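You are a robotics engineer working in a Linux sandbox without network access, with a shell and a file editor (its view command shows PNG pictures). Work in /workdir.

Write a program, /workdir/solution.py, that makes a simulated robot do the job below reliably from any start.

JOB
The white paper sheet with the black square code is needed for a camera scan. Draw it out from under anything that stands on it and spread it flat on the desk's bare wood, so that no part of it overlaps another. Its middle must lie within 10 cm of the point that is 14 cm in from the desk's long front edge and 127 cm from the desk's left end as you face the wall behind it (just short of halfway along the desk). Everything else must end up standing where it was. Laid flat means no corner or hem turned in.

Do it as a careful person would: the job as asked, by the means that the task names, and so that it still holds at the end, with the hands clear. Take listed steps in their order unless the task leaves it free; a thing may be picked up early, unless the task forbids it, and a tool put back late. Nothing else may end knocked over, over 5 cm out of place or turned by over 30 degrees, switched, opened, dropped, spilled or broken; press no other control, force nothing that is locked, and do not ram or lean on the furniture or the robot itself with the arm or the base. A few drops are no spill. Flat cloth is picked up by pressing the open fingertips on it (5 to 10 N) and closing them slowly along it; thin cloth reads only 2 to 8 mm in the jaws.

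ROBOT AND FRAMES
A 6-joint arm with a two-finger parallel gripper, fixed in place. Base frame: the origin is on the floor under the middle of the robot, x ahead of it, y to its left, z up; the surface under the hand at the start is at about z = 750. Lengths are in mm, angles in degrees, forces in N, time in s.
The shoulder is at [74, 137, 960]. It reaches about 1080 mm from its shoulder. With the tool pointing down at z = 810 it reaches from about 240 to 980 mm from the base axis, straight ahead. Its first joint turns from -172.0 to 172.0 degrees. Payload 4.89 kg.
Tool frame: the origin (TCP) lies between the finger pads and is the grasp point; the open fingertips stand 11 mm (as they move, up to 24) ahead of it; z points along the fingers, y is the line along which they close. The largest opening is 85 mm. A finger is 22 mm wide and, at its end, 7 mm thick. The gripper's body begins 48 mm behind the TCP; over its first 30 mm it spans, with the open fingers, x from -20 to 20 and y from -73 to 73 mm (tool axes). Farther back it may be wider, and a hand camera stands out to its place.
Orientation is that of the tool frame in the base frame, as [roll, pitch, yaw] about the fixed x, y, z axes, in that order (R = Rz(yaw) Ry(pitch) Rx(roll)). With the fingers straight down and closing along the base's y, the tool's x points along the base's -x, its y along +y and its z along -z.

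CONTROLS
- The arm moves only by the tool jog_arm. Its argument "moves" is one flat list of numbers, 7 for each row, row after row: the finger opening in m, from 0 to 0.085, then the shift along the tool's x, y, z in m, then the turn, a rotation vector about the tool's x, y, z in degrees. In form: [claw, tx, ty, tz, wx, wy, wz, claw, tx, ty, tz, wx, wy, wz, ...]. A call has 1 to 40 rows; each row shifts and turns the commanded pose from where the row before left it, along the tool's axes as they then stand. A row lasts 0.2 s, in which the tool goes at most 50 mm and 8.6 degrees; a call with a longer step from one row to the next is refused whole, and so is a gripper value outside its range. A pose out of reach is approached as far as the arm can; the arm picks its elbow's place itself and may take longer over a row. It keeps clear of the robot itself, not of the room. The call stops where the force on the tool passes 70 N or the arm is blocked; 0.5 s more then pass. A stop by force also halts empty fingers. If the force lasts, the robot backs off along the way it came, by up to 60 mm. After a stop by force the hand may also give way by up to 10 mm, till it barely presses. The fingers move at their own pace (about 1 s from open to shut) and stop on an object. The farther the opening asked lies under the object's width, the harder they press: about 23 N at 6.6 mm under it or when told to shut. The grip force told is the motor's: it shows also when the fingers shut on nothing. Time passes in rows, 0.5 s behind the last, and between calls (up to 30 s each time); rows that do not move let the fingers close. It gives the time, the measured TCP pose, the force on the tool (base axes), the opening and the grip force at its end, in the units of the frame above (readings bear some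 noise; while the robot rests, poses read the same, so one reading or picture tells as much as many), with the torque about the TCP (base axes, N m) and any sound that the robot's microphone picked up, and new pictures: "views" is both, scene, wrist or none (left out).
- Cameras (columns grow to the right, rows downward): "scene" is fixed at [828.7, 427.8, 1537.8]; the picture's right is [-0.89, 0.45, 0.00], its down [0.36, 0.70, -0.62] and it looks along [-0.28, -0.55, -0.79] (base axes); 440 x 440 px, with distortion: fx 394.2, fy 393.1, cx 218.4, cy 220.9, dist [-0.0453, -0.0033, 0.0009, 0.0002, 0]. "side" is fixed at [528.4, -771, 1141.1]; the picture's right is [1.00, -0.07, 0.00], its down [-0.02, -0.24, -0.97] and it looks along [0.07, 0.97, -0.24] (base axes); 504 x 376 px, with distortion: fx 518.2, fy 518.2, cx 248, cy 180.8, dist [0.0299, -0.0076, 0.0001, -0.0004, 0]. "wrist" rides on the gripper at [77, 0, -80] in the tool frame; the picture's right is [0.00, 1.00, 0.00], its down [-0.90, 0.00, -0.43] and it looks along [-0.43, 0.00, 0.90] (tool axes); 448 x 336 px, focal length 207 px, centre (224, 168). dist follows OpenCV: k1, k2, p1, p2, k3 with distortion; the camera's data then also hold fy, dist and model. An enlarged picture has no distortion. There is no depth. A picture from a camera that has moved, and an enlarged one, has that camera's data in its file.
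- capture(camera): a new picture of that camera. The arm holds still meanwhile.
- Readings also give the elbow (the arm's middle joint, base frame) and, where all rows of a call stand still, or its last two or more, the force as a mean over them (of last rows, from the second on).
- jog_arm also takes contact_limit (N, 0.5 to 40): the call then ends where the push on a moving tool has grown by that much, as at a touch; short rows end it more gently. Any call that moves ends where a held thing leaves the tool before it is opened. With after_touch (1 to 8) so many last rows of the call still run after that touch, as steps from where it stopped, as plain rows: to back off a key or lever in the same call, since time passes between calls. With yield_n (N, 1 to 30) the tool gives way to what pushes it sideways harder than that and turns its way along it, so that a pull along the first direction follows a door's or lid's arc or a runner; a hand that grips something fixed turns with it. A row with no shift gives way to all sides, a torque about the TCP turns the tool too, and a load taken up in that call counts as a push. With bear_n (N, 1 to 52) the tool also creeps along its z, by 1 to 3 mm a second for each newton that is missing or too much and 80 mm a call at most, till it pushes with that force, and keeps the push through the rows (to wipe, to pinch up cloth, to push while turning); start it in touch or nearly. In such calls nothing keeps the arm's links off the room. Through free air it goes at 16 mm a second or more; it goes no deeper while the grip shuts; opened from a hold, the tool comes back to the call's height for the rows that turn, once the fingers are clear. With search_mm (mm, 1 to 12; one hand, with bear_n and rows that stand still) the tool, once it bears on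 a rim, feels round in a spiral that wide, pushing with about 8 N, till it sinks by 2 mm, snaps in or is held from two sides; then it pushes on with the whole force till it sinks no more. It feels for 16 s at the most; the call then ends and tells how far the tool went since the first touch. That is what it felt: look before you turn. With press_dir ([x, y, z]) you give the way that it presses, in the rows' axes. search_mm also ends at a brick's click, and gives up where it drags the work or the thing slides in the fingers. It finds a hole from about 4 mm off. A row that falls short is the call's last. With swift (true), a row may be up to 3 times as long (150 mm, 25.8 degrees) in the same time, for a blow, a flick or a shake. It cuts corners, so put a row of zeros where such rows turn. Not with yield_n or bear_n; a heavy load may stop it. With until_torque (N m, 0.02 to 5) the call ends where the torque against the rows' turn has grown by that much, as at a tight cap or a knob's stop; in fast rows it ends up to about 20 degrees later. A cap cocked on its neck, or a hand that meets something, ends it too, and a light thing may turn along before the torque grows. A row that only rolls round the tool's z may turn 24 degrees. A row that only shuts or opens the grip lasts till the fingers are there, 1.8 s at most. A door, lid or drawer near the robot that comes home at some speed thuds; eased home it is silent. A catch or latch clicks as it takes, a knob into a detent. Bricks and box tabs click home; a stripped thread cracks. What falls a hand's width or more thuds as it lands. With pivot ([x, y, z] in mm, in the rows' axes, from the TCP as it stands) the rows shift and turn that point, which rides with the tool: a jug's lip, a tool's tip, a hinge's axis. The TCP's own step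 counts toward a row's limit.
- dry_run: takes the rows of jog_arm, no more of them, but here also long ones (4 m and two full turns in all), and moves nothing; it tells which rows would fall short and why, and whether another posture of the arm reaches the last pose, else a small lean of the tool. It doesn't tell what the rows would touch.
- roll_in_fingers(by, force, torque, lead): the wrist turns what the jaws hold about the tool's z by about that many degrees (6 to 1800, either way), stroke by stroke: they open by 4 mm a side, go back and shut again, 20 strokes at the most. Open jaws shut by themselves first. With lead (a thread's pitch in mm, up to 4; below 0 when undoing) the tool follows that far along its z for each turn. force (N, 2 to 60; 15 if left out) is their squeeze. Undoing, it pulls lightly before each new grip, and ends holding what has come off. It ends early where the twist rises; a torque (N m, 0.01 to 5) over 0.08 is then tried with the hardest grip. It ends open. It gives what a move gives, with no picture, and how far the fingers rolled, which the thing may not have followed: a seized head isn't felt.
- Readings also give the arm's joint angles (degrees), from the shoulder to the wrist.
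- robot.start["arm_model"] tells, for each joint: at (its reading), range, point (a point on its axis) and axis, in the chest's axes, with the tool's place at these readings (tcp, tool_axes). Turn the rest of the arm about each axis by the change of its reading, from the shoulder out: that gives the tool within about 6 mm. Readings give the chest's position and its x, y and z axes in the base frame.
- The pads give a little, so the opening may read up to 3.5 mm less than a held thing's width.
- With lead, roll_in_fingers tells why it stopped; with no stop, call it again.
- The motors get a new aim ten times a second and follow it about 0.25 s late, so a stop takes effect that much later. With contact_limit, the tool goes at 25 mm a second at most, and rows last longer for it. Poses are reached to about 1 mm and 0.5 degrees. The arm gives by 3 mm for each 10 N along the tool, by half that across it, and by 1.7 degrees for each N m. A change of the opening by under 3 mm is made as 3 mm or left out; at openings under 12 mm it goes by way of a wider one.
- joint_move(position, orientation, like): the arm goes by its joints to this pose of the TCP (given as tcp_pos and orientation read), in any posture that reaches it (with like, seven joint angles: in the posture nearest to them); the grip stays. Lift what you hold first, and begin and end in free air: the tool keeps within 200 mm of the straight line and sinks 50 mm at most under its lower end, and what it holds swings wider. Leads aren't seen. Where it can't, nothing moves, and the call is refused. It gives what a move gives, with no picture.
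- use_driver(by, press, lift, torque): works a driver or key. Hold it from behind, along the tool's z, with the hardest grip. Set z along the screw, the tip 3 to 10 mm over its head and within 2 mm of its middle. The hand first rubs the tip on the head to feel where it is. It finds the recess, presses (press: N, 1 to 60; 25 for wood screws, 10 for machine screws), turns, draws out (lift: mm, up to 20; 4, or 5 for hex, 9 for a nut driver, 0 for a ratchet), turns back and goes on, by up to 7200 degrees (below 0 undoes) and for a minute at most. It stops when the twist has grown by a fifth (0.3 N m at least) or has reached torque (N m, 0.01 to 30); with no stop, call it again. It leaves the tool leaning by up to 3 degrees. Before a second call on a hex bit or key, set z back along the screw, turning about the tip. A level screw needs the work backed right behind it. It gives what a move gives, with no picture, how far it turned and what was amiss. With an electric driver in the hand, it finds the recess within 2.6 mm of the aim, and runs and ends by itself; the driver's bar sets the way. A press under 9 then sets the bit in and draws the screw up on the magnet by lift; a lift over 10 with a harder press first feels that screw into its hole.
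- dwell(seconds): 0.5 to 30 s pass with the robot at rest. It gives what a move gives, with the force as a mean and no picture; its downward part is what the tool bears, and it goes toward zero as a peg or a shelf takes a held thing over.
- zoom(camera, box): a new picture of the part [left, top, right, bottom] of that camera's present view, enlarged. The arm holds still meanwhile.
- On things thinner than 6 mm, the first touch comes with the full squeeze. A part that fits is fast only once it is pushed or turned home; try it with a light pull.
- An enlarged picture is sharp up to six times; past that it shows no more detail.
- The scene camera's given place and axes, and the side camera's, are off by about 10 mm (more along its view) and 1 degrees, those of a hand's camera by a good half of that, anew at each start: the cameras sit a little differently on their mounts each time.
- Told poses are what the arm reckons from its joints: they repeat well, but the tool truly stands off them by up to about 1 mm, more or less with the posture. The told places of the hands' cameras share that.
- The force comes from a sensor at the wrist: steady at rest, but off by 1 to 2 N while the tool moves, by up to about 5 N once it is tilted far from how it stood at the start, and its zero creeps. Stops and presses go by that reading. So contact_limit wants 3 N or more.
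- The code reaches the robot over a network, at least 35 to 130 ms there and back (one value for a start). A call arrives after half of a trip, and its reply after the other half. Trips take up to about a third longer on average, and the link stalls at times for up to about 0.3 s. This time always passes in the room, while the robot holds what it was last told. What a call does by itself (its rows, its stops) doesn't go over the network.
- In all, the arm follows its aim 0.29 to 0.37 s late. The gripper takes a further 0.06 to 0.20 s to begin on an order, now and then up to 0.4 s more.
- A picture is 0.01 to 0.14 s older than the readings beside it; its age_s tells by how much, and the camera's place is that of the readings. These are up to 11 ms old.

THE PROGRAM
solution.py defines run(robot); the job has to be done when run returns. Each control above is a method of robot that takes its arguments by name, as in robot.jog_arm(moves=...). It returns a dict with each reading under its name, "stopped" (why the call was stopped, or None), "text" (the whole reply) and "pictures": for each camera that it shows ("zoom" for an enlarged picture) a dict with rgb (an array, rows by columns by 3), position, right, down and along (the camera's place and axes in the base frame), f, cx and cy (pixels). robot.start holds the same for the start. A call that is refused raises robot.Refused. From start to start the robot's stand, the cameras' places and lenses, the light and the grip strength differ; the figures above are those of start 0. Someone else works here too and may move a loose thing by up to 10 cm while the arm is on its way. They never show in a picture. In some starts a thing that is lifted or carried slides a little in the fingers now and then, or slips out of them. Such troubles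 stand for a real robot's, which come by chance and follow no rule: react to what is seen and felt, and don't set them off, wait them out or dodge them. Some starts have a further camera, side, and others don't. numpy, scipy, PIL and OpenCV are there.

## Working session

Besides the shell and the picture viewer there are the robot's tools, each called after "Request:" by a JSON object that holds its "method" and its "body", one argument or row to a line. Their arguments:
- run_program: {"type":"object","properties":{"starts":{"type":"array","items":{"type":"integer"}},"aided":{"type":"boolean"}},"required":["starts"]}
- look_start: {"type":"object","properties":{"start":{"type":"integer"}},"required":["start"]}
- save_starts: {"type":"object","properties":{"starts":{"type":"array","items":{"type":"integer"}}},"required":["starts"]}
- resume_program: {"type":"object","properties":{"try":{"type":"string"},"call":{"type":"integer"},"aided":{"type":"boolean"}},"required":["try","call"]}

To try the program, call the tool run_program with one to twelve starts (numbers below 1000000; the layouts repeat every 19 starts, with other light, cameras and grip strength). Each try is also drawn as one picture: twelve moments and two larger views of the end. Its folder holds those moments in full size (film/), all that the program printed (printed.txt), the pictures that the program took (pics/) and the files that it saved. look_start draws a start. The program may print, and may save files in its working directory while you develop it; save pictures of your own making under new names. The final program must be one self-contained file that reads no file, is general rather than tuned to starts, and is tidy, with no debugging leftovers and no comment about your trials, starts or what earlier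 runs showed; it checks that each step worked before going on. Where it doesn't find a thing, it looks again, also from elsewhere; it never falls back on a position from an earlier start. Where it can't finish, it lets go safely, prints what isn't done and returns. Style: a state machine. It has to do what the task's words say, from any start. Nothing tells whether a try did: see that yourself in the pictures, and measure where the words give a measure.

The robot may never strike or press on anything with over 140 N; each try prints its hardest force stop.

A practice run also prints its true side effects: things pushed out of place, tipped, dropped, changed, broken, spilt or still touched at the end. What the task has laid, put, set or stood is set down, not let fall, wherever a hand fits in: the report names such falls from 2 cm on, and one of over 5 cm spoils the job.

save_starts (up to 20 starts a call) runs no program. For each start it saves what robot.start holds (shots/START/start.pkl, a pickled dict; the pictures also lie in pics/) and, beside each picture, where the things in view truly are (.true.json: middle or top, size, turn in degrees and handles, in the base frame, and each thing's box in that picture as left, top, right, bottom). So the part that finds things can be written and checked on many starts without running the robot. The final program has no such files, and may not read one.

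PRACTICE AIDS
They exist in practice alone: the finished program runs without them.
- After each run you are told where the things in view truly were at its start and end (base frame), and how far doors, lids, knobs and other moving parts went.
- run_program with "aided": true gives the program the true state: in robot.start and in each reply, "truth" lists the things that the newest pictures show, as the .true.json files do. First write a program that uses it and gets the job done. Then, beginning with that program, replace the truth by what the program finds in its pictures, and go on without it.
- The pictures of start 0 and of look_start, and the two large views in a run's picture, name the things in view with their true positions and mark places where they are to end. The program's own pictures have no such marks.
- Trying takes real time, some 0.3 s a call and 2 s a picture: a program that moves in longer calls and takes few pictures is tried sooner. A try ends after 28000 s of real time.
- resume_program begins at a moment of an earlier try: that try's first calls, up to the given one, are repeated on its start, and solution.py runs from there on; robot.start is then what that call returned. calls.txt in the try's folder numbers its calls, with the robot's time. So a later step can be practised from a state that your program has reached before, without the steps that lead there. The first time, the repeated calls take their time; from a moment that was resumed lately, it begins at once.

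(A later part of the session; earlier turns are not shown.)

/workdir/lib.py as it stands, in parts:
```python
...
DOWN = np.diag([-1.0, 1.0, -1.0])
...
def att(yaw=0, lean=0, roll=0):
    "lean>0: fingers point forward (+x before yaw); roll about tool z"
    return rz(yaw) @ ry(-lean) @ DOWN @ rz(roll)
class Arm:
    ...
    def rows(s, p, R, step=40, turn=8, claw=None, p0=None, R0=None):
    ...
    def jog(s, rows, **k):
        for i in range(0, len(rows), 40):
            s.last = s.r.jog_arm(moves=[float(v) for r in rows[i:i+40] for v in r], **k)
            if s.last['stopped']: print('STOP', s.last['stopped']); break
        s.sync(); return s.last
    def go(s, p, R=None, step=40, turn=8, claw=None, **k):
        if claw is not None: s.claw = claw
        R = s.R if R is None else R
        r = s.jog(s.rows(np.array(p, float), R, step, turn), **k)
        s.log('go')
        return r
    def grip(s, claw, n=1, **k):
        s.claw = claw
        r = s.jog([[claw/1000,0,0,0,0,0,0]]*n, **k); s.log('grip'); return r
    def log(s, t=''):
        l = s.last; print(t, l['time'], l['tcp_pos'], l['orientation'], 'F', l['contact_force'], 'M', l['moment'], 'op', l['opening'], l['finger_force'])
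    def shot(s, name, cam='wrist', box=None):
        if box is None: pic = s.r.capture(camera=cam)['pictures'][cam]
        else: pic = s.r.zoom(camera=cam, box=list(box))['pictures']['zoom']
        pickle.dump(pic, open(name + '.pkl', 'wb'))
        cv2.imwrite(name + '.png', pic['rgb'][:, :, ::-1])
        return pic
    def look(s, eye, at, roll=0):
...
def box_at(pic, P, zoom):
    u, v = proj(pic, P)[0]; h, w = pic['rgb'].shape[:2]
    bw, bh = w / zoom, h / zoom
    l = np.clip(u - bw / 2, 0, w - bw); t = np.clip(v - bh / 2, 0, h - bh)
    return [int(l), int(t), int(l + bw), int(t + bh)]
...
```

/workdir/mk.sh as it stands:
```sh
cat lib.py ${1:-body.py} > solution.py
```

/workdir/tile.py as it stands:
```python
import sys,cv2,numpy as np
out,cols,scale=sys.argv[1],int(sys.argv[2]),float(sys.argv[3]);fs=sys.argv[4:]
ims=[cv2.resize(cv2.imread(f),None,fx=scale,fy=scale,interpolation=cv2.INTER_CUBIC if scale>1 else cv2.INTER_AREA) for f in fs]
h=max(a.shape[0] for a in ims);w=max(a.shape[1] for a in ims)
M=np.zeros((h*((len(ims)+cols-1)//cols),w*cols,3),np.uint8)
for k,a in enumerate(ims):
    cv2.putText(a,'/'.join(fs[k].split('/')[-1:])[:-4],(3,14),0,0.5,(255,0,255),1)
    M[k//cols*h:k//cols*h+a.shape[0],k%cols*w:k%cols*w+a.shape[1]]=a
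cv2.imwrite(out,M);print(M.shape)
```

View /workdir/pics/t.png

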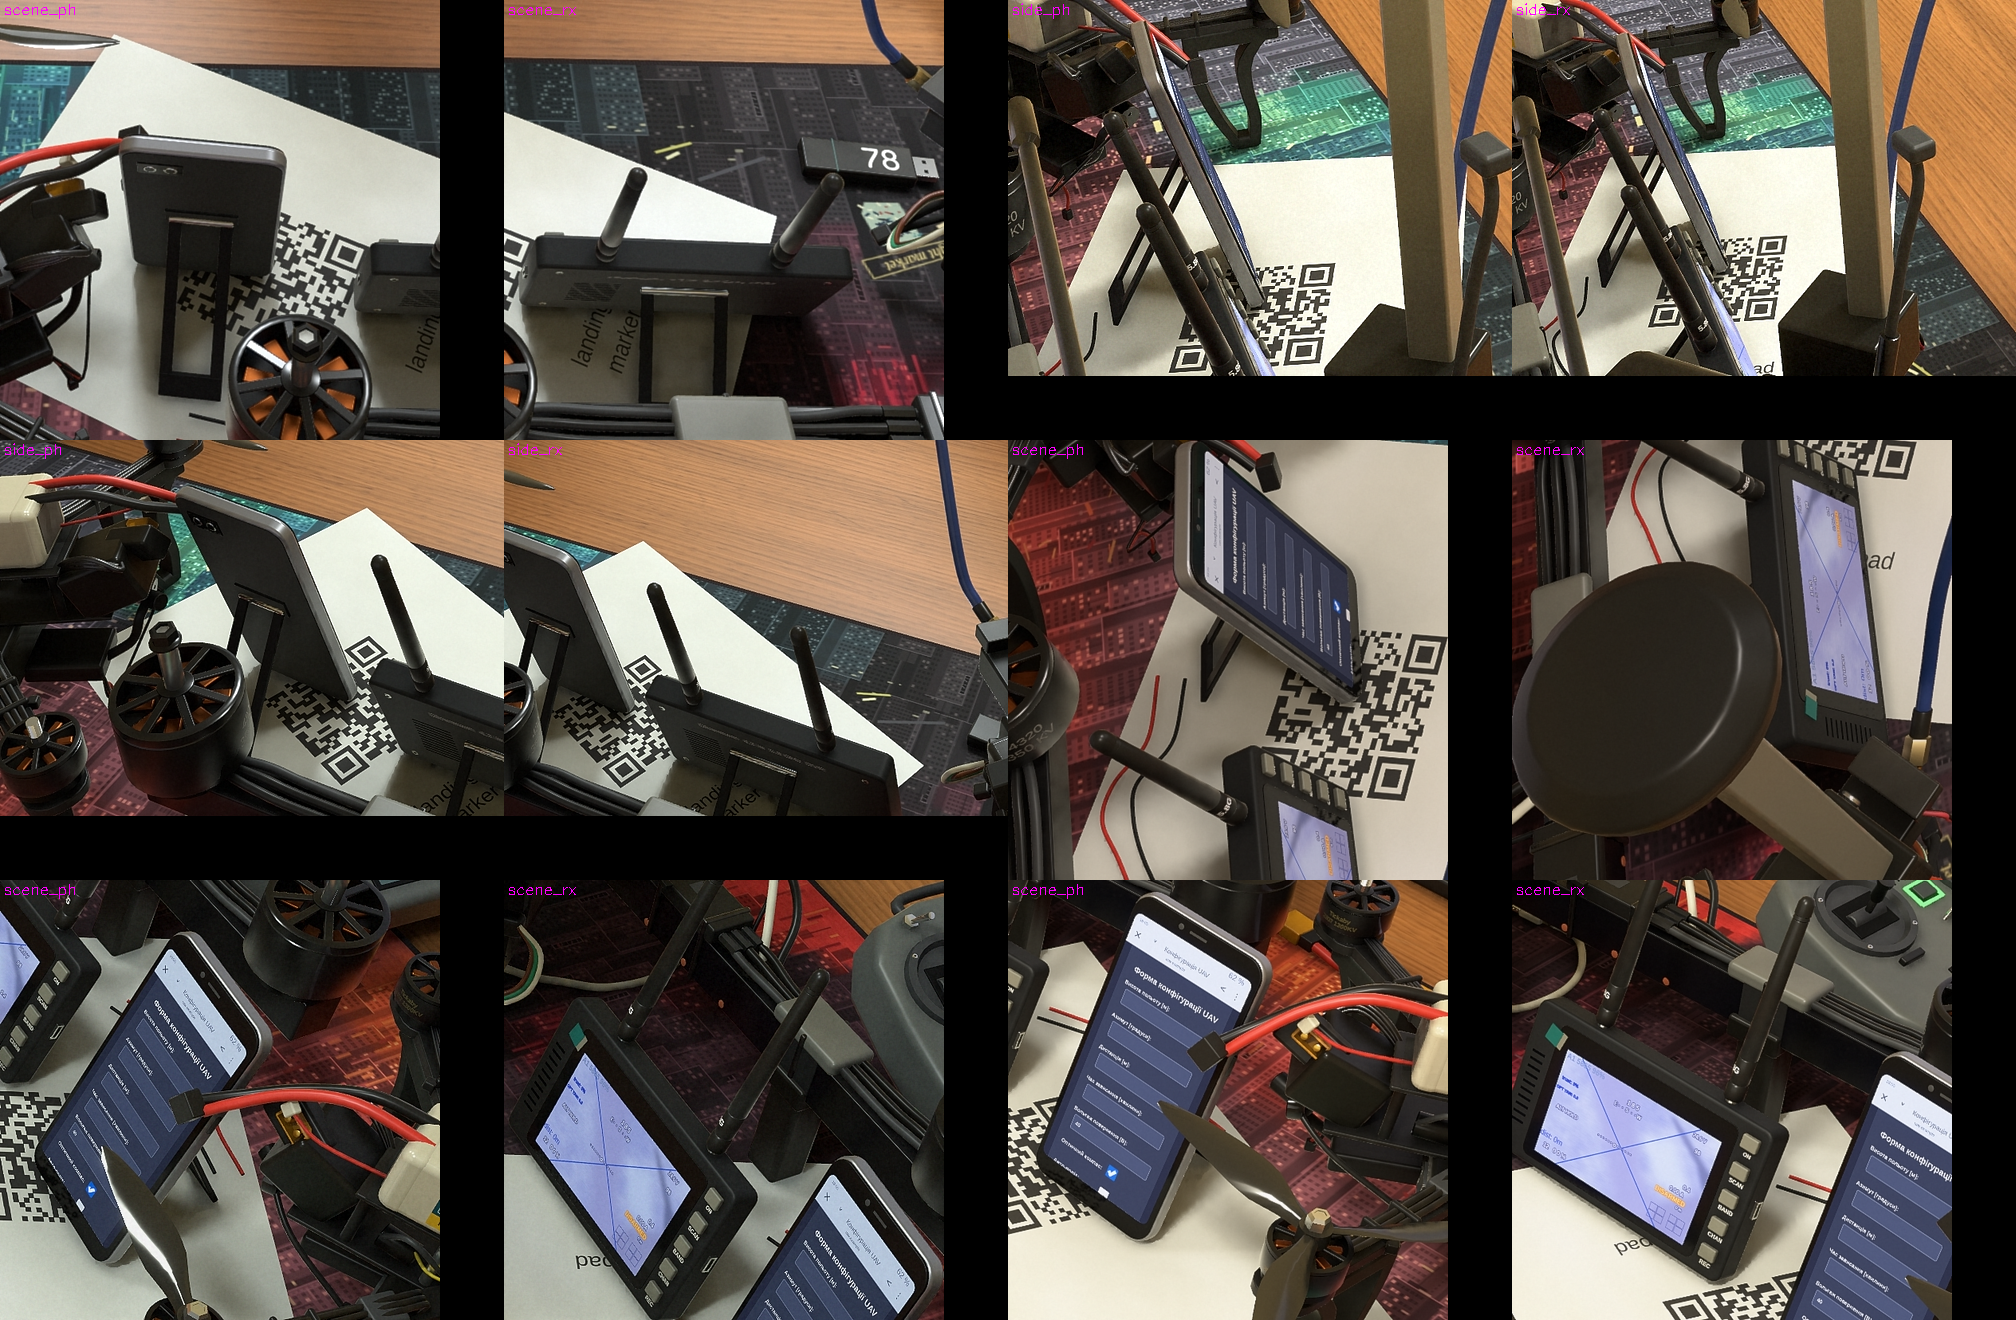

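```bash
cd /workdir; cat >> lib.py <<'E'
def tru(r, names=('marker sheet', 'phone', 'video receiver', 'phone stand')):
    for t in r.get('truth', []):
        if t['name'] in names: print('   T', t['name'], {k: v for k, v in t.items() if k in ('centre', 'yaw', 'tilt', 'own_corners', 'now', 'lies_open', 'top_z')})
E
cat > body.py <<'E'
def run(robot):
    a = Arm(robot)
    a.go([700, 60, 900], DOWN)
    a.go([820, 40, 800], att(-22), claw=50)
    a.go([820, 40, 755], att(-22), contact_limit=4, step=5)
    r = a.grip(50, 3, bear_n=8, views='both'); tru(r)
    for i in range(5):
        r = a.jog(a.rows(a.p + [-25, 0, 0], a.R, step=5), bear_n=8, views='both'); a.log(); tru(r)
    a.go(a.p + [0, 0, 30]); a.go([620, 60, 950], att(0, 15), claw=85)
    r = robot.capture(camera='wrist'); tru(r)
E
sh mk.sh
```

```text
(no output)
```

Request:
{"method": "run_program", "body": {
  "starts": [0],
  "aided": true
}}

```text
start 0: the program ran to its end; ended at 20 s after 12 calls; force stops 0; side effects: none; picture: runs/005_start0/film.png
truly, at the start (base frame, mm): marker sheet middle [917.0, 63.0, 753.0], its own corners [[877.0, 240.0, 753.0], [763.0, -34.0, 753.0], [957.0, -115.0, 753.0], [1071.0, 159.0, 754.0]], 100% lying open; desk front strip top [600.0, -320.0, 750.0], turned -90.0 degrees; lock nut middle [857.0, -106.0, 877.0], turned -90.0 degrees; aisle side propeller middle [851.0, -90.0, 870.0], turned -90.0 degrees; aisle side small motor middle [857.0, -106.0, 857.0], turned to 0.0 degrees (shut 0.0, open 360.0); propeller nut middle [659.0, 397.0, 907.0], turned -90.0 degrees; aisle side heavy motor middle [659.0, 397.0, 860.0], turned to -0.0 degrees (shut 0.0, open 360.0); phone middle [930.0, 24.0, 828.0], turned -93.0 degrees;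 inner whip aerial middle [962.0, 131.0, 875.0], turned to -0.0 degrees (shut 0.0, open 75.0); outer whip aerial middle [961.0, 207.0, 877.0], turned to -0.0 degrees (shut 0.0, open 75.0); video receiver middle [938.0, 172.0, 793.0], turned -89.0 degrees; usb stick middle [844.0, 294.0, 758.0], turned -4.0 degrees; phone stand middle [965.0, 22.0, 784.0], turned to 44.0 degrees (shut 0.0, open 44.0); propeller nut middle [1035.0, 64.0, 911.0], turned -90.0 degrees; inner heavy motor middle [1035.0, 64.0, 864.0], turned to -0.0 degrees (shut 0.0, open 360.0); cream flight battery middle [984.0, -91.0, 881.0], turned -90.0 degrees
truly, at the end (base frame, mm): marker sheet middle [915.0, 63.0, 753.0], its own corners [[876.0, 241.0, 753.0], [761.0, -33.0, 753.0], [954.0, -114.0, 753.0], [1070.0, 159.0, 753.0]], 100% lying open; desk front strip top [600.0, -320.0, 750.0], turned -90.0 degrees; lock nut middle [857.0, -106.0, 877.0], turned -90.0 degrees; aisle side propeller middle [851.0, -90.0, 870.0], turned -90.0 degrees; aisle side small motor middle [857.0, -106.0, 857.0], turned to -0.0 degrees (shut 0.0, open 360.0); phone middle [928.0, 24.0, 828.0], turned -93.0 degrees; propeller nut middle [659.0, 397.0, 907.0], turned -90.0 degrees; aisle side heavy motor middle [659.0, 397.0, 860.0], turned to 0.0 degrees (shut 0.0, open 360.0); inner whip aerial middle [960.0, 131.0, 875.0], turned to -0.0 degrees (shut 0.0, open 75.0); video receiver middle [937.0, 173.0, 793.0], turned -89.0 degrees; usb stick middle [844.0, 294.0, 758.0], turned -4.0 degrees; outer whip aerial middle [960.0, 208.0, 877.0], turned to -0.0 degrees (shut 0.0, open 75.0); phone stand middle [963.0, 22.0, 784.0], turned to 44.0 degrees (shut 0.0, open 44.0); propeller nut middle [1035.0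, 64.0, 911.0], turned -90.0 degrees; desk mat middle [983.0, -28.0, 751.0], turned -88.0 degrees; inner heavy motor middle [1035.0, 64.0, 864.0], turned to 0.0 degrees (shut 0.0, open 360.0)
truly, parts that move: aisle side small motor turns from 0 (shut) to 360 (open) degrees: 0 at the start, 0 to 0 on the way, -0 at the end; aisle side heavy motor turns from 0 (shut) to 360 (open) degrees: -0 at the start, -0 to -0 on the way, 0 at the end; inner whip aerial turns from 0 (shut) to 75 (open) degrees: -0 at the start, -0 to -0 on the way, -0 at the end; outer whip aerial turns from 0 (shut) to 75 (open) degrees: -0 at the start, -0 to -0 on the way, -0 at the end; phone stand turns from 0 (shut) to 44 (open) degrees: 44 at the start, 44 to 44 on the way, 44 at the end; inner heavy motor turns from 0 (shut) to 360 (open) degrees: -0 at the start, -0 to -0 on the way, 0 at the end
 'top_z': 753.0, 'own_corners': [[876.0, 241.0, 753.0], [761.0, -33.0, 753.0], [954.0, -114.0, 753.0], [1070.0, 159.0, 753.0]], 'lies_open': 1.0}
   T phone {'centre': [928.0, 24.0, 828.0], 'yaw': -93.0, 'tilt': 77}
   T phone stand {'centre': [963.0, 22.0, 784.0], 'now': 44.0}
   T video receiver {'centre': [937.0, 173.0, 793.0], 'yaw': -89.0, 'tilt': 73}
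 12.8 [747.1, 39.9, 770.6] [179.8, 0.2, 158.2] F [3.2, -0.5, 4.8] M [-0.03, 0.11, 0.03] op 50.3 0.7
   T marker sheet {'centre': [915.0, 63.0, 753.0], 'top_z': 753.0, 'own_corners': [[876.0, 241.0, 753.0], [761.0, -33.0, 753.0], [954.0, -114.0, 753.0], [1070.0, 159.0, 753.0]], 'lies_open': 1.0}
   T phone {'centre': [928.0, 24.0, 828.0], 'yaw': -93.0, 'tilt': 77}
   T phone stand {'centre': [963.0, 22.0, 784.0], 'now': 44.0}
   T video receiver {'centre': [937.0, 173.0, 793.0], 'yaw': -89.0, 'tilt': 73}
 15.4 [722.1, 39.8, 770.5] [179.9, 0.1, 158.1] F [3.2, -1.5, 7.9] M [0.03, 0.06, 0.02] op 50.7 0.7
   T marker sheet {'centre': [915.0, 63.0, 753.0], 'top_z': 753.0, 'own_corners': [[876.0, 241.0, 753.0], [761.0, -33.0, 753.0], [954.0, -114.0, 753.0], [1070.0, 159.0, 753.0]], 'lies_open': 1.0}
   T phone {'centre': [928.0, 24.0, 828.0], 'yaw': -93.0, 'tilt': 77}
   T phone stand {'centre': [963.0, 22.0, 784.0], 'now': 44.0}
   T video receiver {'centre': [937.0, 173.0, 793.0], 'yaw': -89.0, 'tilt': 73}
 17.2 [698.4, 39.6, 770.7] [179.7, 0.3, 158.0] F [5.7, -1.3, 8.9] M [0.16, 0.06, -0.03] op 50.7 1.6
   T marker sheet {'centre': [915.0, 63.0, 753.0], 'top_z': 753.0, 'own_corners': [[876.0, 241.0, 753.0], [761.0, -33.0, 753.0], [954.0, -114.0, 753.0], [1070.0, 159.0, 753.0]], 'lies_open': 1.0}
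   T phone {'centre': [928.0, 24.0, 828.0], 'yaw': -93.0, 'tilt': 77}
   T phone stand {'centre': [963.0, 22.0, 784.0], 'now': 44.0}
   T video receiver {'centre': [937.0, 173.0, 793.0], 'yaw': -89.0, 'tilt': 73}
go 18.2 [696.5, 39.7, 797.2] [179.6, 0.3, 158.0] F [0.2, -0.2, -0.2] M [0.04, 0.04, -0.01] op 50.0 0.0
go 19.9 [620.7, 60.6, 949.7] [-179.9, 14.9, -179.8] F [1.2, -0.3, 0.0] M [0.02, 0.17, 0.0] op 85.1 0.0
   T marker sheet {'centre': [915.0, 63.0, 753.0], 'top_z': 753.0, 'own_corners': [[876.0, 241.0, 753.0], [761.0, -33.0, 753.0], [954.0, -114.0, 753.0], [1070.0, 159.0, 753.0]], 'lies_open': 1.0}
   T phone {'centre': [928.0, 24.0, 828.0], 'yaw': -93.0, 'tilt': 77}
   T video receiver {'centre': [937.0, 173.0, 793.0], 'yaw': -89.0, 'tilt': 73}
   T phone stand {'centre': [963.0, 22.0, 784.0], 'now': 44.0}
```

```bash
cd /workdir; grep -v '^   T [pv]' runs/005_start0/printed.txt | cut -c1-220 | head -12; cat runs/005_start0/calls.txt | cut -c1-150
```

```text
go 1.5 [699.6, 59.8, 899.3] [-180.0, -0.2, 179.7] F [0.4, -0.4, 0.4] M [0.05, 0.05, 0.0] op 85.1 0.0
go 3.1 [820.3, 40.5, 800.9] [-179.9, 0.1, 158.3] F [-0.3, -0.5, 0.7] M [0.04, -0.07, -0.01] op 50.3 0.1
STOP stopped in row 8: the force on the tool changed by as much as was asked; the commanded pose now lies on the row's line, as far along as the tool got
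go 5.3 [820.3, 40.8, 774.7] [180.0, 0.2, 158.3] F [0.2, -0.4, 1.4] M [0.02, 0.03, -0.01] op 50.3 0.0
grip 6.7 [820.5, 40.9, 774.4] [-179.9, 0.3, 158.3] F [-1.7, 0.4, 8.4] M [0.0, 0.09, 0.0] op 50.7 0.6
   T marker sheet {'centre': [917.0, 62.0, 753.0], 'top_z': 754.0, 'own_corners': [[877.0, 240.0, 753.0], [763.0, -34.0, 753.0], [957.0, -115.0, 753.0], [1071.0, 159.0, 754.0]], 'lies_open': 1.0}
 9.2 [797.8, 40.1, 774.2] [179.7, 0.5, 158.2] F [5.2, -2.5, 7.3] M [0.02, -0.01, 0.0] op 50.7 0.9
   T marker sheet {'centre': [916.0, 63.0, 753.0], 'top_z': 753.0, 'own_corners': [[876.0, 240.0, 753.0], [761.0, -34.0, 753.0], [955.0, -115.0, 753.0], [1070.0, 159.0, 753.0]], 'lies_open': 1.0}
 10.9 [773.4, 40.0, 773.3] [179.2, 0.5, 157.9] F [5.2, 0.2, 5.8] M [0.21, -0.06, -0.15] op 51.1 2.3
   T marker sheet {'centre': [915.0, 63.0, 753.0], 'top_z': 753.0, 'own_corners': [[876.0, 241.0, 753.0], [761.0, -33.0, 753.0], [954.0, -114.0, 753.0], [1070.0, 159.0, 753.0]], 'lies_open': 1.0}
 12.8 [747.1, 39.9, 770.6] [179.8, 0.2, 158.2] F [3.2, -0.5, 4.8] M [-0.03, 0.11, 0.03] op 50.3 0.7
   T marker sheet {'centre': [915.0, 63.0, 753.0], 'top_z': 753.0, 'own_corners': [[876.0, 241.0, 753.0], [761.0, -33.0, 753.0], [954.0, -114.0, 753.0], [1070.0, 159.0, 753.0]], 'lies_open': 1.0}
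1 1.5 s jog_arm
2 3.1 s jog_arm
3 5.3 s jog_arm
4 6.7 s jog_arm
5 9.2 s jog_arm
6 10.9 s jog_arm
7 12.8 s jog_arm
8 15.4 s jog_arm
9 17.2 s jog_arm
10 18.2 s jog_arm
11 19.9 s jog_arm
12 20.0 s capture
```

View /workdir/runs/005_start0/film.png

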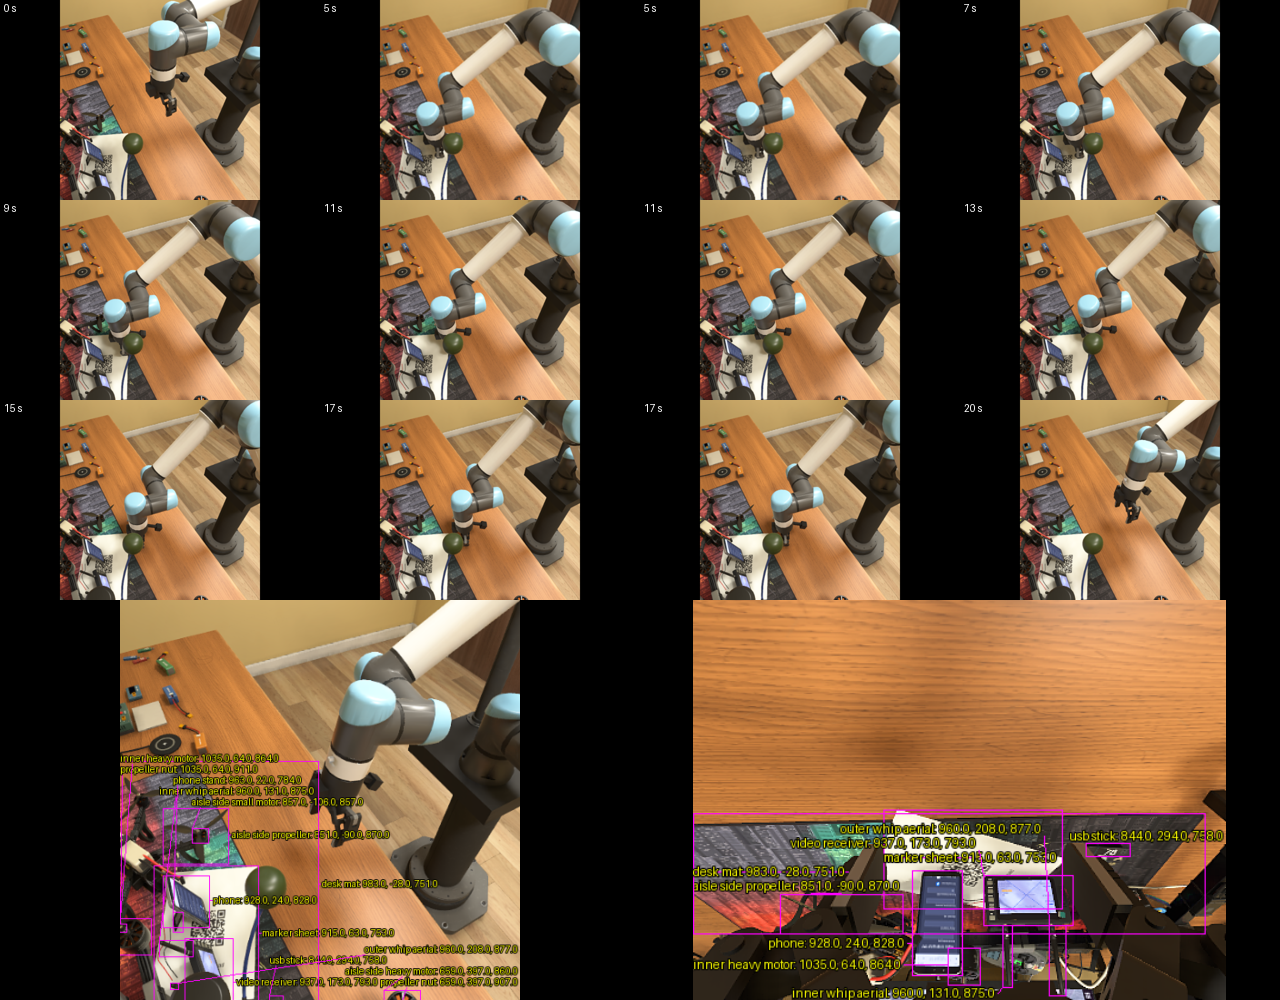

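```bash
cd /workdir; cat > body.py <<'E'
def run(robot):
    a = Arm(robot)
    a.go([700, 60, 900], DOWN)
    a.go([825, 40, 800], att(-22), claw=50)
    a.go([825, 40, 755], att(-22), contact_limit=4, step=5)
    r = a.grip(50, 3, bear_n=7); 
    r = a.jog([[c/1000,0,0,0,0,0,0] for c in np.linspace(50,0,14)]+[[0]*7]*2, bear_n=7, views='both'); a.claw=0; a.log('pinch'); tru(r)
    a.shot('p0', 'side', box_at(robot.start['pictures']['side'], np.array([850,40,780.]), 3))
    a.go(a.p + [0, 0, 5])
    for i in range(5):
        r = a.jog(a.rows(a.p + [-20, 0, 0], a.R, step=4), views='wrist'); a.log(); tru(r)
        a.shot(f'p{i+1}', 'side', box_at(robot.start['pictures']['side'], np.array([850,40,780.]), 3))
    a.grip(50, 3)
    a.go(a.p + [0, 0, 30]); a.go([560, 60, 950], att(0, 15), claw=85)
    r = robot.capture(camera='wrist'); tru(r)
    a.shot(f'p6', 'side', box_at(robot.start['pictures']['side'], np.array([850,40,780.]), 3))
    a.shot('p7')
E
sh mk.sh
```

```text
(no output)
```

Request:
{"method": "run_program", "body": {
  "starts": [0],
  "aided": true
}}

```text
start 0: the program ran to its end; ended at 27 s after 23 calls; force stops 0; side effects: none; picture: runs/006_start0/film.png
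truly, at the start (base frame, mm): marker sheet middle [917.0, 63.0, 753.0], its own corners [[877.0, 240.0, 753.0], [763.0, -34.0, 753.0], [957.0, -115.0, 753.0], [1071.0, 159.0, 754.0]], 100% lying open; desk front strip top [600.0, -320.0, 750.0], turned -90.0 degrees; lock nut middle [857.0, -106.0, 877.0], turned -90.0 degrees; aisle side propeller middle [851.0, -90.0, 870.0], turned -90.0 degrees; aisle side small motor middle [857.0, -106.0, 857.0], turned to 0.0 degrees (shut 0.0, open 360.0); propeller nut middle [659.0, 397.0, 907.0], turned -90.0 degrees; aisle side heavy motor middle [659.0, 397.0, 860.0], turned to -0.0 degrees (shut 0.0, open 360.0); phone middle [930.0, 24.0, 828.0], turned -93.0 degrees; inner whip aerial middle [962.0, 131.0, 875.0], turned to -0.0 degrees (shut 0.0, open 75.0); outer whip aerial middle [961.0, 207.0, 877.0], turned to -0.0 degrees (shut 0.0, open 75.0); video receiver middle [938.0, 172.0, 793.0], turned -89.0 degrees; usb stick middle [844.0, 294.0, 758.0], turned -4.0 degrees; phone stand middle [965.0, 22.0, 784.0], turned to 44.0 degrees (shut 0.0, open 44.0); propeller nut middle [1035.0, 64.0, 911.0], turned -90.0 degrees; inner heavy motor middle [1035.0, 64.0, 864.0], turned to -0.0 degrees (shut 0.0, open 360.0); cream flight battery middle [984.0, -91.0, 881.0], turned -90.0 degrees
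truly, at the end (base frame, mm): marker sheet middle [817.0, 45.0, 759.0], its own corners [[803.0, 222.0, 753.0], [667.0, -7.0, 783.0], [821.0, -133.0, 769.0], [982.0, 112.0, 753.0]], 96% lying open; desk front strip top [600.0, -320.0, 750.0], turned -90.0 degrees; phone power button middle [841.0, 102.0, 823.0], slid to -0.0 (shut 0.0, open 1.0); phone middle [826.0, 79.0, 789.0], turned -8.0 degrees; receiver power button middle [850.0, 84.0, 825.0], slid to -0.0 (shut 0.0, open 1.0); inner whip aerial middle [874.0, 102.0, 875.0], turned to -0.1 degrees (shut 0.0, open 75.0); video receiver middle [855.0, 146.0, 793.0], turned -96.0 degrees; lock nut middle [857.0, -106.0, 877.0], turned -90.0 degrees; phone stand middle [862.0, 38.0, 775.0], turned to 43.9 degrees (shut 0.0, open 44.0); aisle side propeller middle [851.0, -90.0, 870.0], turned -90.0 degrees; outer whip aerial middle [881.0, 178.0, 877.0], turned to -0.0 degrees (shut 0.0, open 75.0); aisle side small motor middle [857.0, -106.0, 857.0], turned to 0.0 degrees (shut 0.0, open 360.0); propeller nut middle [659.0, 397.0, 907.0], turned -90.0 degrees; aisle side heavy motor middle [659.0, 397.0, 860.0], turned to 0.0 degrees (shut 0.0, open 360.0); receiver stand middle [895.0, 142.0, 770.0], turned to 58.0 degrees (shut 0.0, open 58.0); black jumper wire middle [906.0, 42.0, 754.0]
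truly, parts that move: aisle side small motor turns from 0 (shut) to 360 (open) degrees: 0 at the start, 0 to 0 on the way, 0 at the end; aisle side heavy motor turns from 0 (shut) to 360 (open) degrees: -0 at the start, -0 to -0 on the way, 0 at the end; inner whip aerial turns from 0 (shut) to 75 (open) degrees: -0 at the start, -0.1 to -0 on the way, -0.1 at the end; outer whip aerial turns from 0 (shut) to 75 (open) degrees: -0 at the start, -0 to -0 on the way, -0 at the end; phone stand turns from 0 (shut) to 44 (open) degrees: 44 at the start, 43.9 to 44 on the way, 43.9 at the end; inner heavy motor turns from 0 (shut) to 360 (open) degrees: -0 at the start, -0 to -0 on the way, 0 at the end; receiver channel button slides from 0 (shut) to 1 (open) mm: -0 at the start, -0 to -0 on the way, -0 at the end; receiver band button slides from 0 (shut) to 1 (open) mm: -0 at the start, -0 to -0 on the way, -0 at the end
.0, 772.0], [1034.0, 139.0, 753.0]], 'lies_open': 0.91}
   T phone {'centre': [882.0, 90.0, 789.0], 'yaw': -3.0, 'tilt': 72}
   T phone stand {'centre': [922.0, 53.0, 776.0], 'now': 43.9}
   T video receiver {'centre': [904.0, 160.0, 793.0], 'yaw': -90.0, 'tilt': 73}
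 18.0 [766.5, 40.2, 779.1] [179.9, 0.5, 157.8] F [2.3, 0.5, 0.7] M [0.03, -0.02, -0.1] op 1.5 22.8
   T marker sheet {'centre': [857.0, 56.0, 762.0], 'top_z': 808.0, 'own_corners': [[832.0, 228.0, 753.0], [717.0, -1.0, 785.0], [882.0, -102.0, 777.0], [1017.0, 129.0, 753.0]], 'lies_open': 0.89}
   T phone {'centre': [863.0, 86.0, 789.0], 'yaw': -5.0, 'tilt': 72}
   T phone stand {'centre': [902.0, 47.0, 776.0], 'now': 43.9}
   T video receiver {'centre': [888.0, 155.0, 793.0], 'yaw': -92.0, 'tilt': 73}
 19.9 [746.3, 40.1, 779.1] [179.9, 0.5, 157.8] F [2.4, 0.0, 0.6] M [0.04, 0.02, -0.09] op 1.5 22.7
   T marker sheet {'centre': [836.0, 51.0, 761.0], 'top_z': 794.0, 'own_corners': [[817.0, 225.0, 753.0], [700.0, 2.0, 792.0], [841.0, -121.0, 784.0], [999.0, 120.0, 753.0]], 'lies_open': 0.9}
   T phone {'centre': [844.0, 82.0, 789.0], 'yaw': -7.0, 'tilt': 72}
   T phone stand {'centre': [882.0, 42.0, 775.0], 'now': 43.9}
   T video receiver {'centre': [871.0, 150.0, 793.0], 'yaw': -94.0, 'tilt': 73}
 21.8 [727.2, 40.0, 779.3] [179.9, 0.5, 157.8] F [2.6, 0.1, 0.9] M [0.05, 0.03, -0.06] op 1.5 22.8
   T marker sheet {'centre': [817.0, 49.0, 761.0], 'top_z': 798.0, 'own_corners': [[803.0, 222.0, 753.0], [682.0, 2.0, 794.0], [817.0, -122.0, 789.0], [982.0, 112.0, 753.0]], 'lies_open': 0.9}
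   T phone {'centre': [826.0, 79.0, 789.0], 'yaw': -8.0, 'tilt': 72}
   T phone stand {'centre': [862.0, 38.0, 776.0], 'now': 43.9}
   T video receiver {'centre': [855.0, 146.0, 793.0], 'yaw': -96.0, 'tilt': 73}
grip 24.1 [725.8, 40.3, 779.1] [179.9, 0.5, 158.1] F [0.6, -0.5, 0.3] M [0.08, 0.09, -0.03] op 50.0 0.2
go 25.1 [726.1, 40.3, 809.1] [179.9, 0.5, 158.1] F [-0.4, -0.2, -0.2] M [0.03, -0.06, 0.0] op 50.0 0.0
go 27.1 [560.3, 59.8, 950.2] [180.0, 15.0, 179.9] F [1.6, 0.0, 0.6] M [-0.01, 0.25, -0.01] op 85.1 0.1
   T marker sheet {'centre': [817.0, 45.0, 759.0], 'top_z': 783.0, 'own_corners': [[803.0, 222.0, 753.0], [667.0, -7.0, 783.0], [821.0, -133.0, 769.0], [982.0, 112.0, 753.0]], 'lies_open': 0.96}
   T phone {'centre': [826.0, 79.0, 789.0], 'yaw': -8.0, 'tilt': 72}
   T video receiver {'centre': [855.0, 146.0, 793.0], 'yaw': -96.0, 'tilt': 73}
   T phone stand {'centre': [862.0, 38.0, 775.0], 'now': 43.9}
```

```bash
cd /workdir; d=$(ls -d runs/*/ | tail -1); cut -c1-200 $d/printed.txt | grep -v stand;  python3 tile.py pics/t.png 4 1 $d/p?.png
```

```text
go 1.6 [700.2, 60.3, 899.8] [-180.0, -0.2, 179.8] F [0.3, -0.4, 0.2] M [0.05, 0.03, 0.0] op 85.1 0.0
go 3.3 [824.4, 39.7, 799.8] [180.0, -0.2, 158.1] F [-0.1, -0.6, 0.1] M [0.07, -0.02, 0.0] op 50.3 0.1
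STOP stopped in row 7: the force on the tool changed by as much as was asked; the commanded pose now lies on the row's line, as far along as the tool got
go 5.4 [825.3, 40.5, 774.6] [180.0, 0.3, 158.1] F [0.0, -0.4, 1.8] M [0.05, 0.01, -0.01] op 50.3 0.1
grip 6.8 [825.4, 40.6, 774.5] [-180.0, 0.4, 158.1] F [-1.3, -0.3, 6.8] M [0.07, 0.05, 0.0] op 50.3 0.8
pinch 11.4 [827.9, 41.9, 778.2] [179.6, 0.9, 157.9] F [6.7, 3.0, 6.0] M [0.19, -0.09, 0.0] op 1.5 22.8
   T marker sheet {'centre': [916.0, 66.0, 757.0], 'top_z': 792.0, 'own_corners': [[874.0, 237.0, 753.0], [782.0, 4.0, 791.0], [944.0, -109.0, 753.0], [1069.0, 158.0, 754.0]], 'lies_open': 0.93}
   T phone {'centre': [931.0, 36.0, 831.0], 'yaw': -94.0, 'tilt': 75}
   T video receiver {'centre': [936.0, 170.0, 793.0], 'yaw': -89.0, 'tilt': 73}
go 12.5 [827.6, 41.8, 779.6] [179.5, 0.7, 158.0] F [5.8, 3.6, 0.0] M [0.16, -0.08, 0.0] op 1.5 22.2
 14.2 [806.6, 40.6, 779.9] [179.8, 0.6, 157.9] F [3.0, -0.1, 0.1] M [0.07, 0.0, -0.05] op 1.5 23.0
   T marker sheet {'centre': [896.0, 61.0, 758.0], 'top_z': 790.0, 'own_corners': [[858.0, 233.0, 753.0], [759.0, 2.0, 789.0], [918.0, -114.0, 753.0], [1051.0, 149.0, 753.0]], 'lies_open': 0.93}
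   T phone {'centre': [913.0, 28.0, 832.0], 'yaw': -77.0, 'tilt': 74}
   T video receiver {'centre': [919.0, 164.0, 793.0], 'yaw': -90.0, 'tilt': 73}
 16.1 [786.3, 40.2, 779.1] [179.9, 0.5, 157.8] F [2.6, 0.3, 0.5] M [0.06, 0.04, -0.08] op 1.5 22.7
   T marker sheet {'centre': [876.0, 59.0, 761.0], 'top_z': 800.0, 'own_corners': [[844.0, 231.0, 753.0], [737.0, -1.0, 784.0], [903.0, -105.0, 772.0], [1034.0, 139.0, 753.0]], 'lies_open': 0.91}
   T phone {'centre': [882.0, 90.0, 789.0], 'yaw': -3.0, 'tilt': 72}
   T video receiver {'centre': [904.0, 160.0, 793.0], 'yaw': -90.0, 'tilt': 73}
 18.0 [766.5, 40.2, 779.1] [179.9, 0.5, 157.8] F [2.3, 0.5, 0.7] M [0.03, -0.02, -0.1] op 1.5 22.8
   T marker sheet {'centre': [857.0, 56.0, 762.0], 'top_z': 808.0, 'own_corners': [[832.0, 228.0, 753.0], [717.0, -1.0, 785.0], [882.0, -102.0, 777.0], [1017.0, 129.0, 753.0]], 'lies_open': 0.89}
   T phone {'centre': [863.0, 86.0, 789.0], 'yaw': -5.0, 'tilt': 72}
   T video receiver {'centre': [888.0, 155.0, 793.0], 'yaw': -92.0, 'tilt': 73}
 19.9 [746.3, 40.1, 779.1] [179.9, 0.5, 157.8] F [2.4, 0.0, 0.6] M [0.04, 0.02, -0.09] op 1.5 22.7
   T marker sheet {'centre': [836.0, 51.0, 761.0], 'top_z': 794.0, 'own_corners': [[817.0, 225.0, 753.0], [700.0, 2.0, 792.0], [841.0, -121.0, 784.0], [999.0, 120.0, 753.0]], 'lies_open': 0.9}
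   T phone {'centre': [844.0, 82.0, 789.0], 'yaw': -7.0, 'tilt': 72}
   T video receiver {'centre': [871.0, 150.0, 793.0], 'yaw': -94.0, 'tilt': 73}
 21.8 [727.2, 40.0, 779.3] [179.9, 0.5, 157.8] F [2.6, 0.1, 0.9] M [0.05, 0.03, -0.06] op 1.5 22.8
   T marker sheet {'centre': [817.0, 49.0, 761.0], 'top_z': 798.0, 'own_corners': [[803.0, 222.0, 753.0], [682.0, 2.0, 794.0], [817.0, -122.0, 789.0], [982.0, 112.0, 753.0]], 'lies_open': 0.9}
   T phone {'centre': [826.0, 79.0, 789.0], 'yaw': -8.0, 'tilt': 72}
   T video receiver {'centre': [855.0, 146.0, 793.0], 'yaw': -96.0, 'tilt': 73}
grip 24.1 [725.8, 40.3, 779.1] [179.9, 0.5, 158.1] F [0.6, -0.5, 0.3] M [0.08, 0.09, -0.03] op 50.0 0.2
go 25.1 [726.1, 40.3, 809.1] [179.9, 0.5, 158.1] F [-0.4, -0.2, -0.2] M [0.03, -0.06, 0.0] op 50.0 0.0
go 27.1 [560.3, 59.8, 950.2] [180.0, 15.0, 179.9] F [1.6, 0.0, 0.6] M [-0.01, 0.25, -0.01] op 85.1 0.1
   T marker sheet {'centre': [817.0, 45.0, 759.0], 'top_z': 783.0, 'own_corners': [[803.0, 222.0, 753.0], [667.0, -7.0, 783.0], [821.0, -133.0, 769.0], [982.0, 112.0, 753.0]], 'lies_open': 0.96}
   T phone {'centre': [826.0, 79.0, 789.0], 'yaw': -8.0, 'tilt': 72}
   T video receiver {'centre': [855.0, 146.0, 793.0], 'yaw': -96.0, 'tilt': 73}
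(752, 2016, 3)
```

View /workdir/pics/t.png

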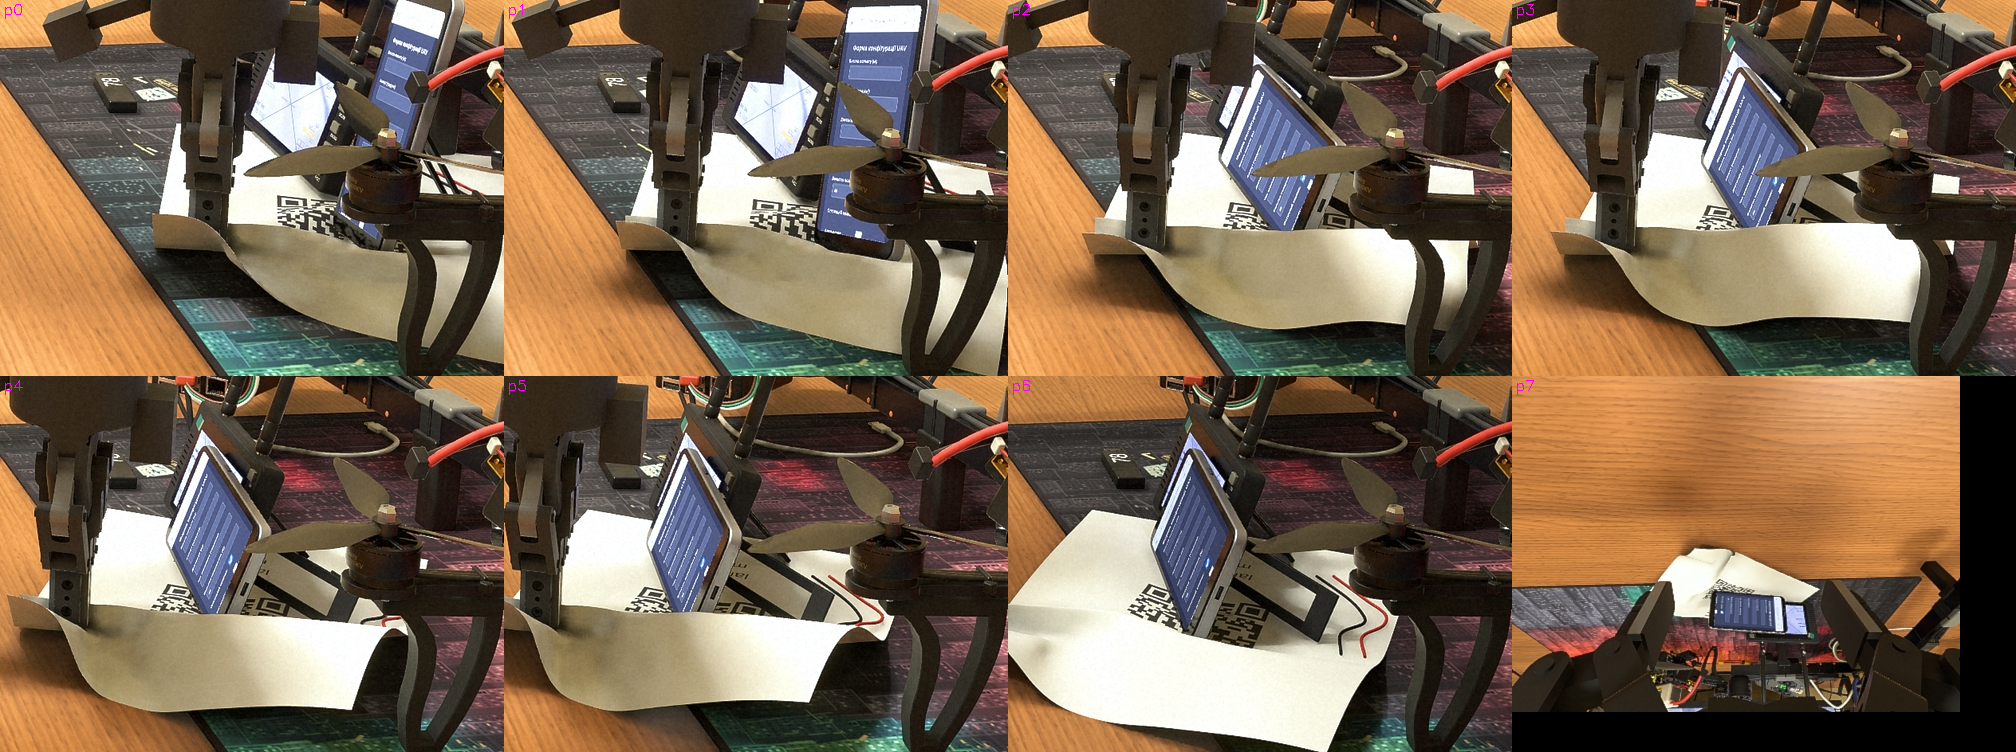

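```bash
cd /workdir; cat > body.py <<'E'
def run(robot):
    a = Arm(robot); T = {}
    def z(name, P, k, cam='wrist', pic=None):
        r = robot.zoom(camera=cam, box=box_at(pic, np.array(P, float), k)); p = r['pictures']['zoom']
        pickle.dump(p, open(name + '.pkl', 'wb')); cv2.imwrite(name + '.png', p['rgb'][:, :, ::-1])
        for t in r['truth']: T[t['name']] = t
    a.go([700, 60, 1100], DOWN)
    p, R = a.look(np.array([880., 85, 1200]), [960, 85, 750]); a.go(p, R); pic = a.shot('a0')
    z('a1', [1010, 85, 753], 5, pic=pic); z('a2', [920, -10, 880], 4, pic=pic); z('a3', [950, 172, 830], 3.5, pic=pic)
    a.go([700, 60, 1100], DOWN)
    p, R = a.look(np.array([700., 80, 960]), [960, 80, 720]); a.go(p, R); pic = a.shot('a4')
    z('a5', [1010, 85, 753], 5, pic=pic); z('a6', [920, -10, 880], 3, pic=pic); z('a7', [950, 172, 830], 2.2, pic=pic)
    a.go([650, 0, 1000], DOWN)
    a.go([600, -100, 900], DOWN, claw=15)
    z('a8', [600, -100, 960], 2.3, 'side', robot.start['pictures']['side'])
    a.go([600, -100, 900], att(90))
    z('a9', [600, -100, 960], 2.3, 'side', robot.start['pictures']['side'])
    a.grip(85, 4)
    z('b0', [600, -100, 960], 2.3, 'side', robot.start['pictures']['side'])
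    z('b1', [930, 24, 850], 5, 'side', robot.start['pictures']['side'])
    for t in T.values(): print({k: v for k, v in t.items() if k != 'box'})
E
sh mk.sh
```

```text
(no output)
```

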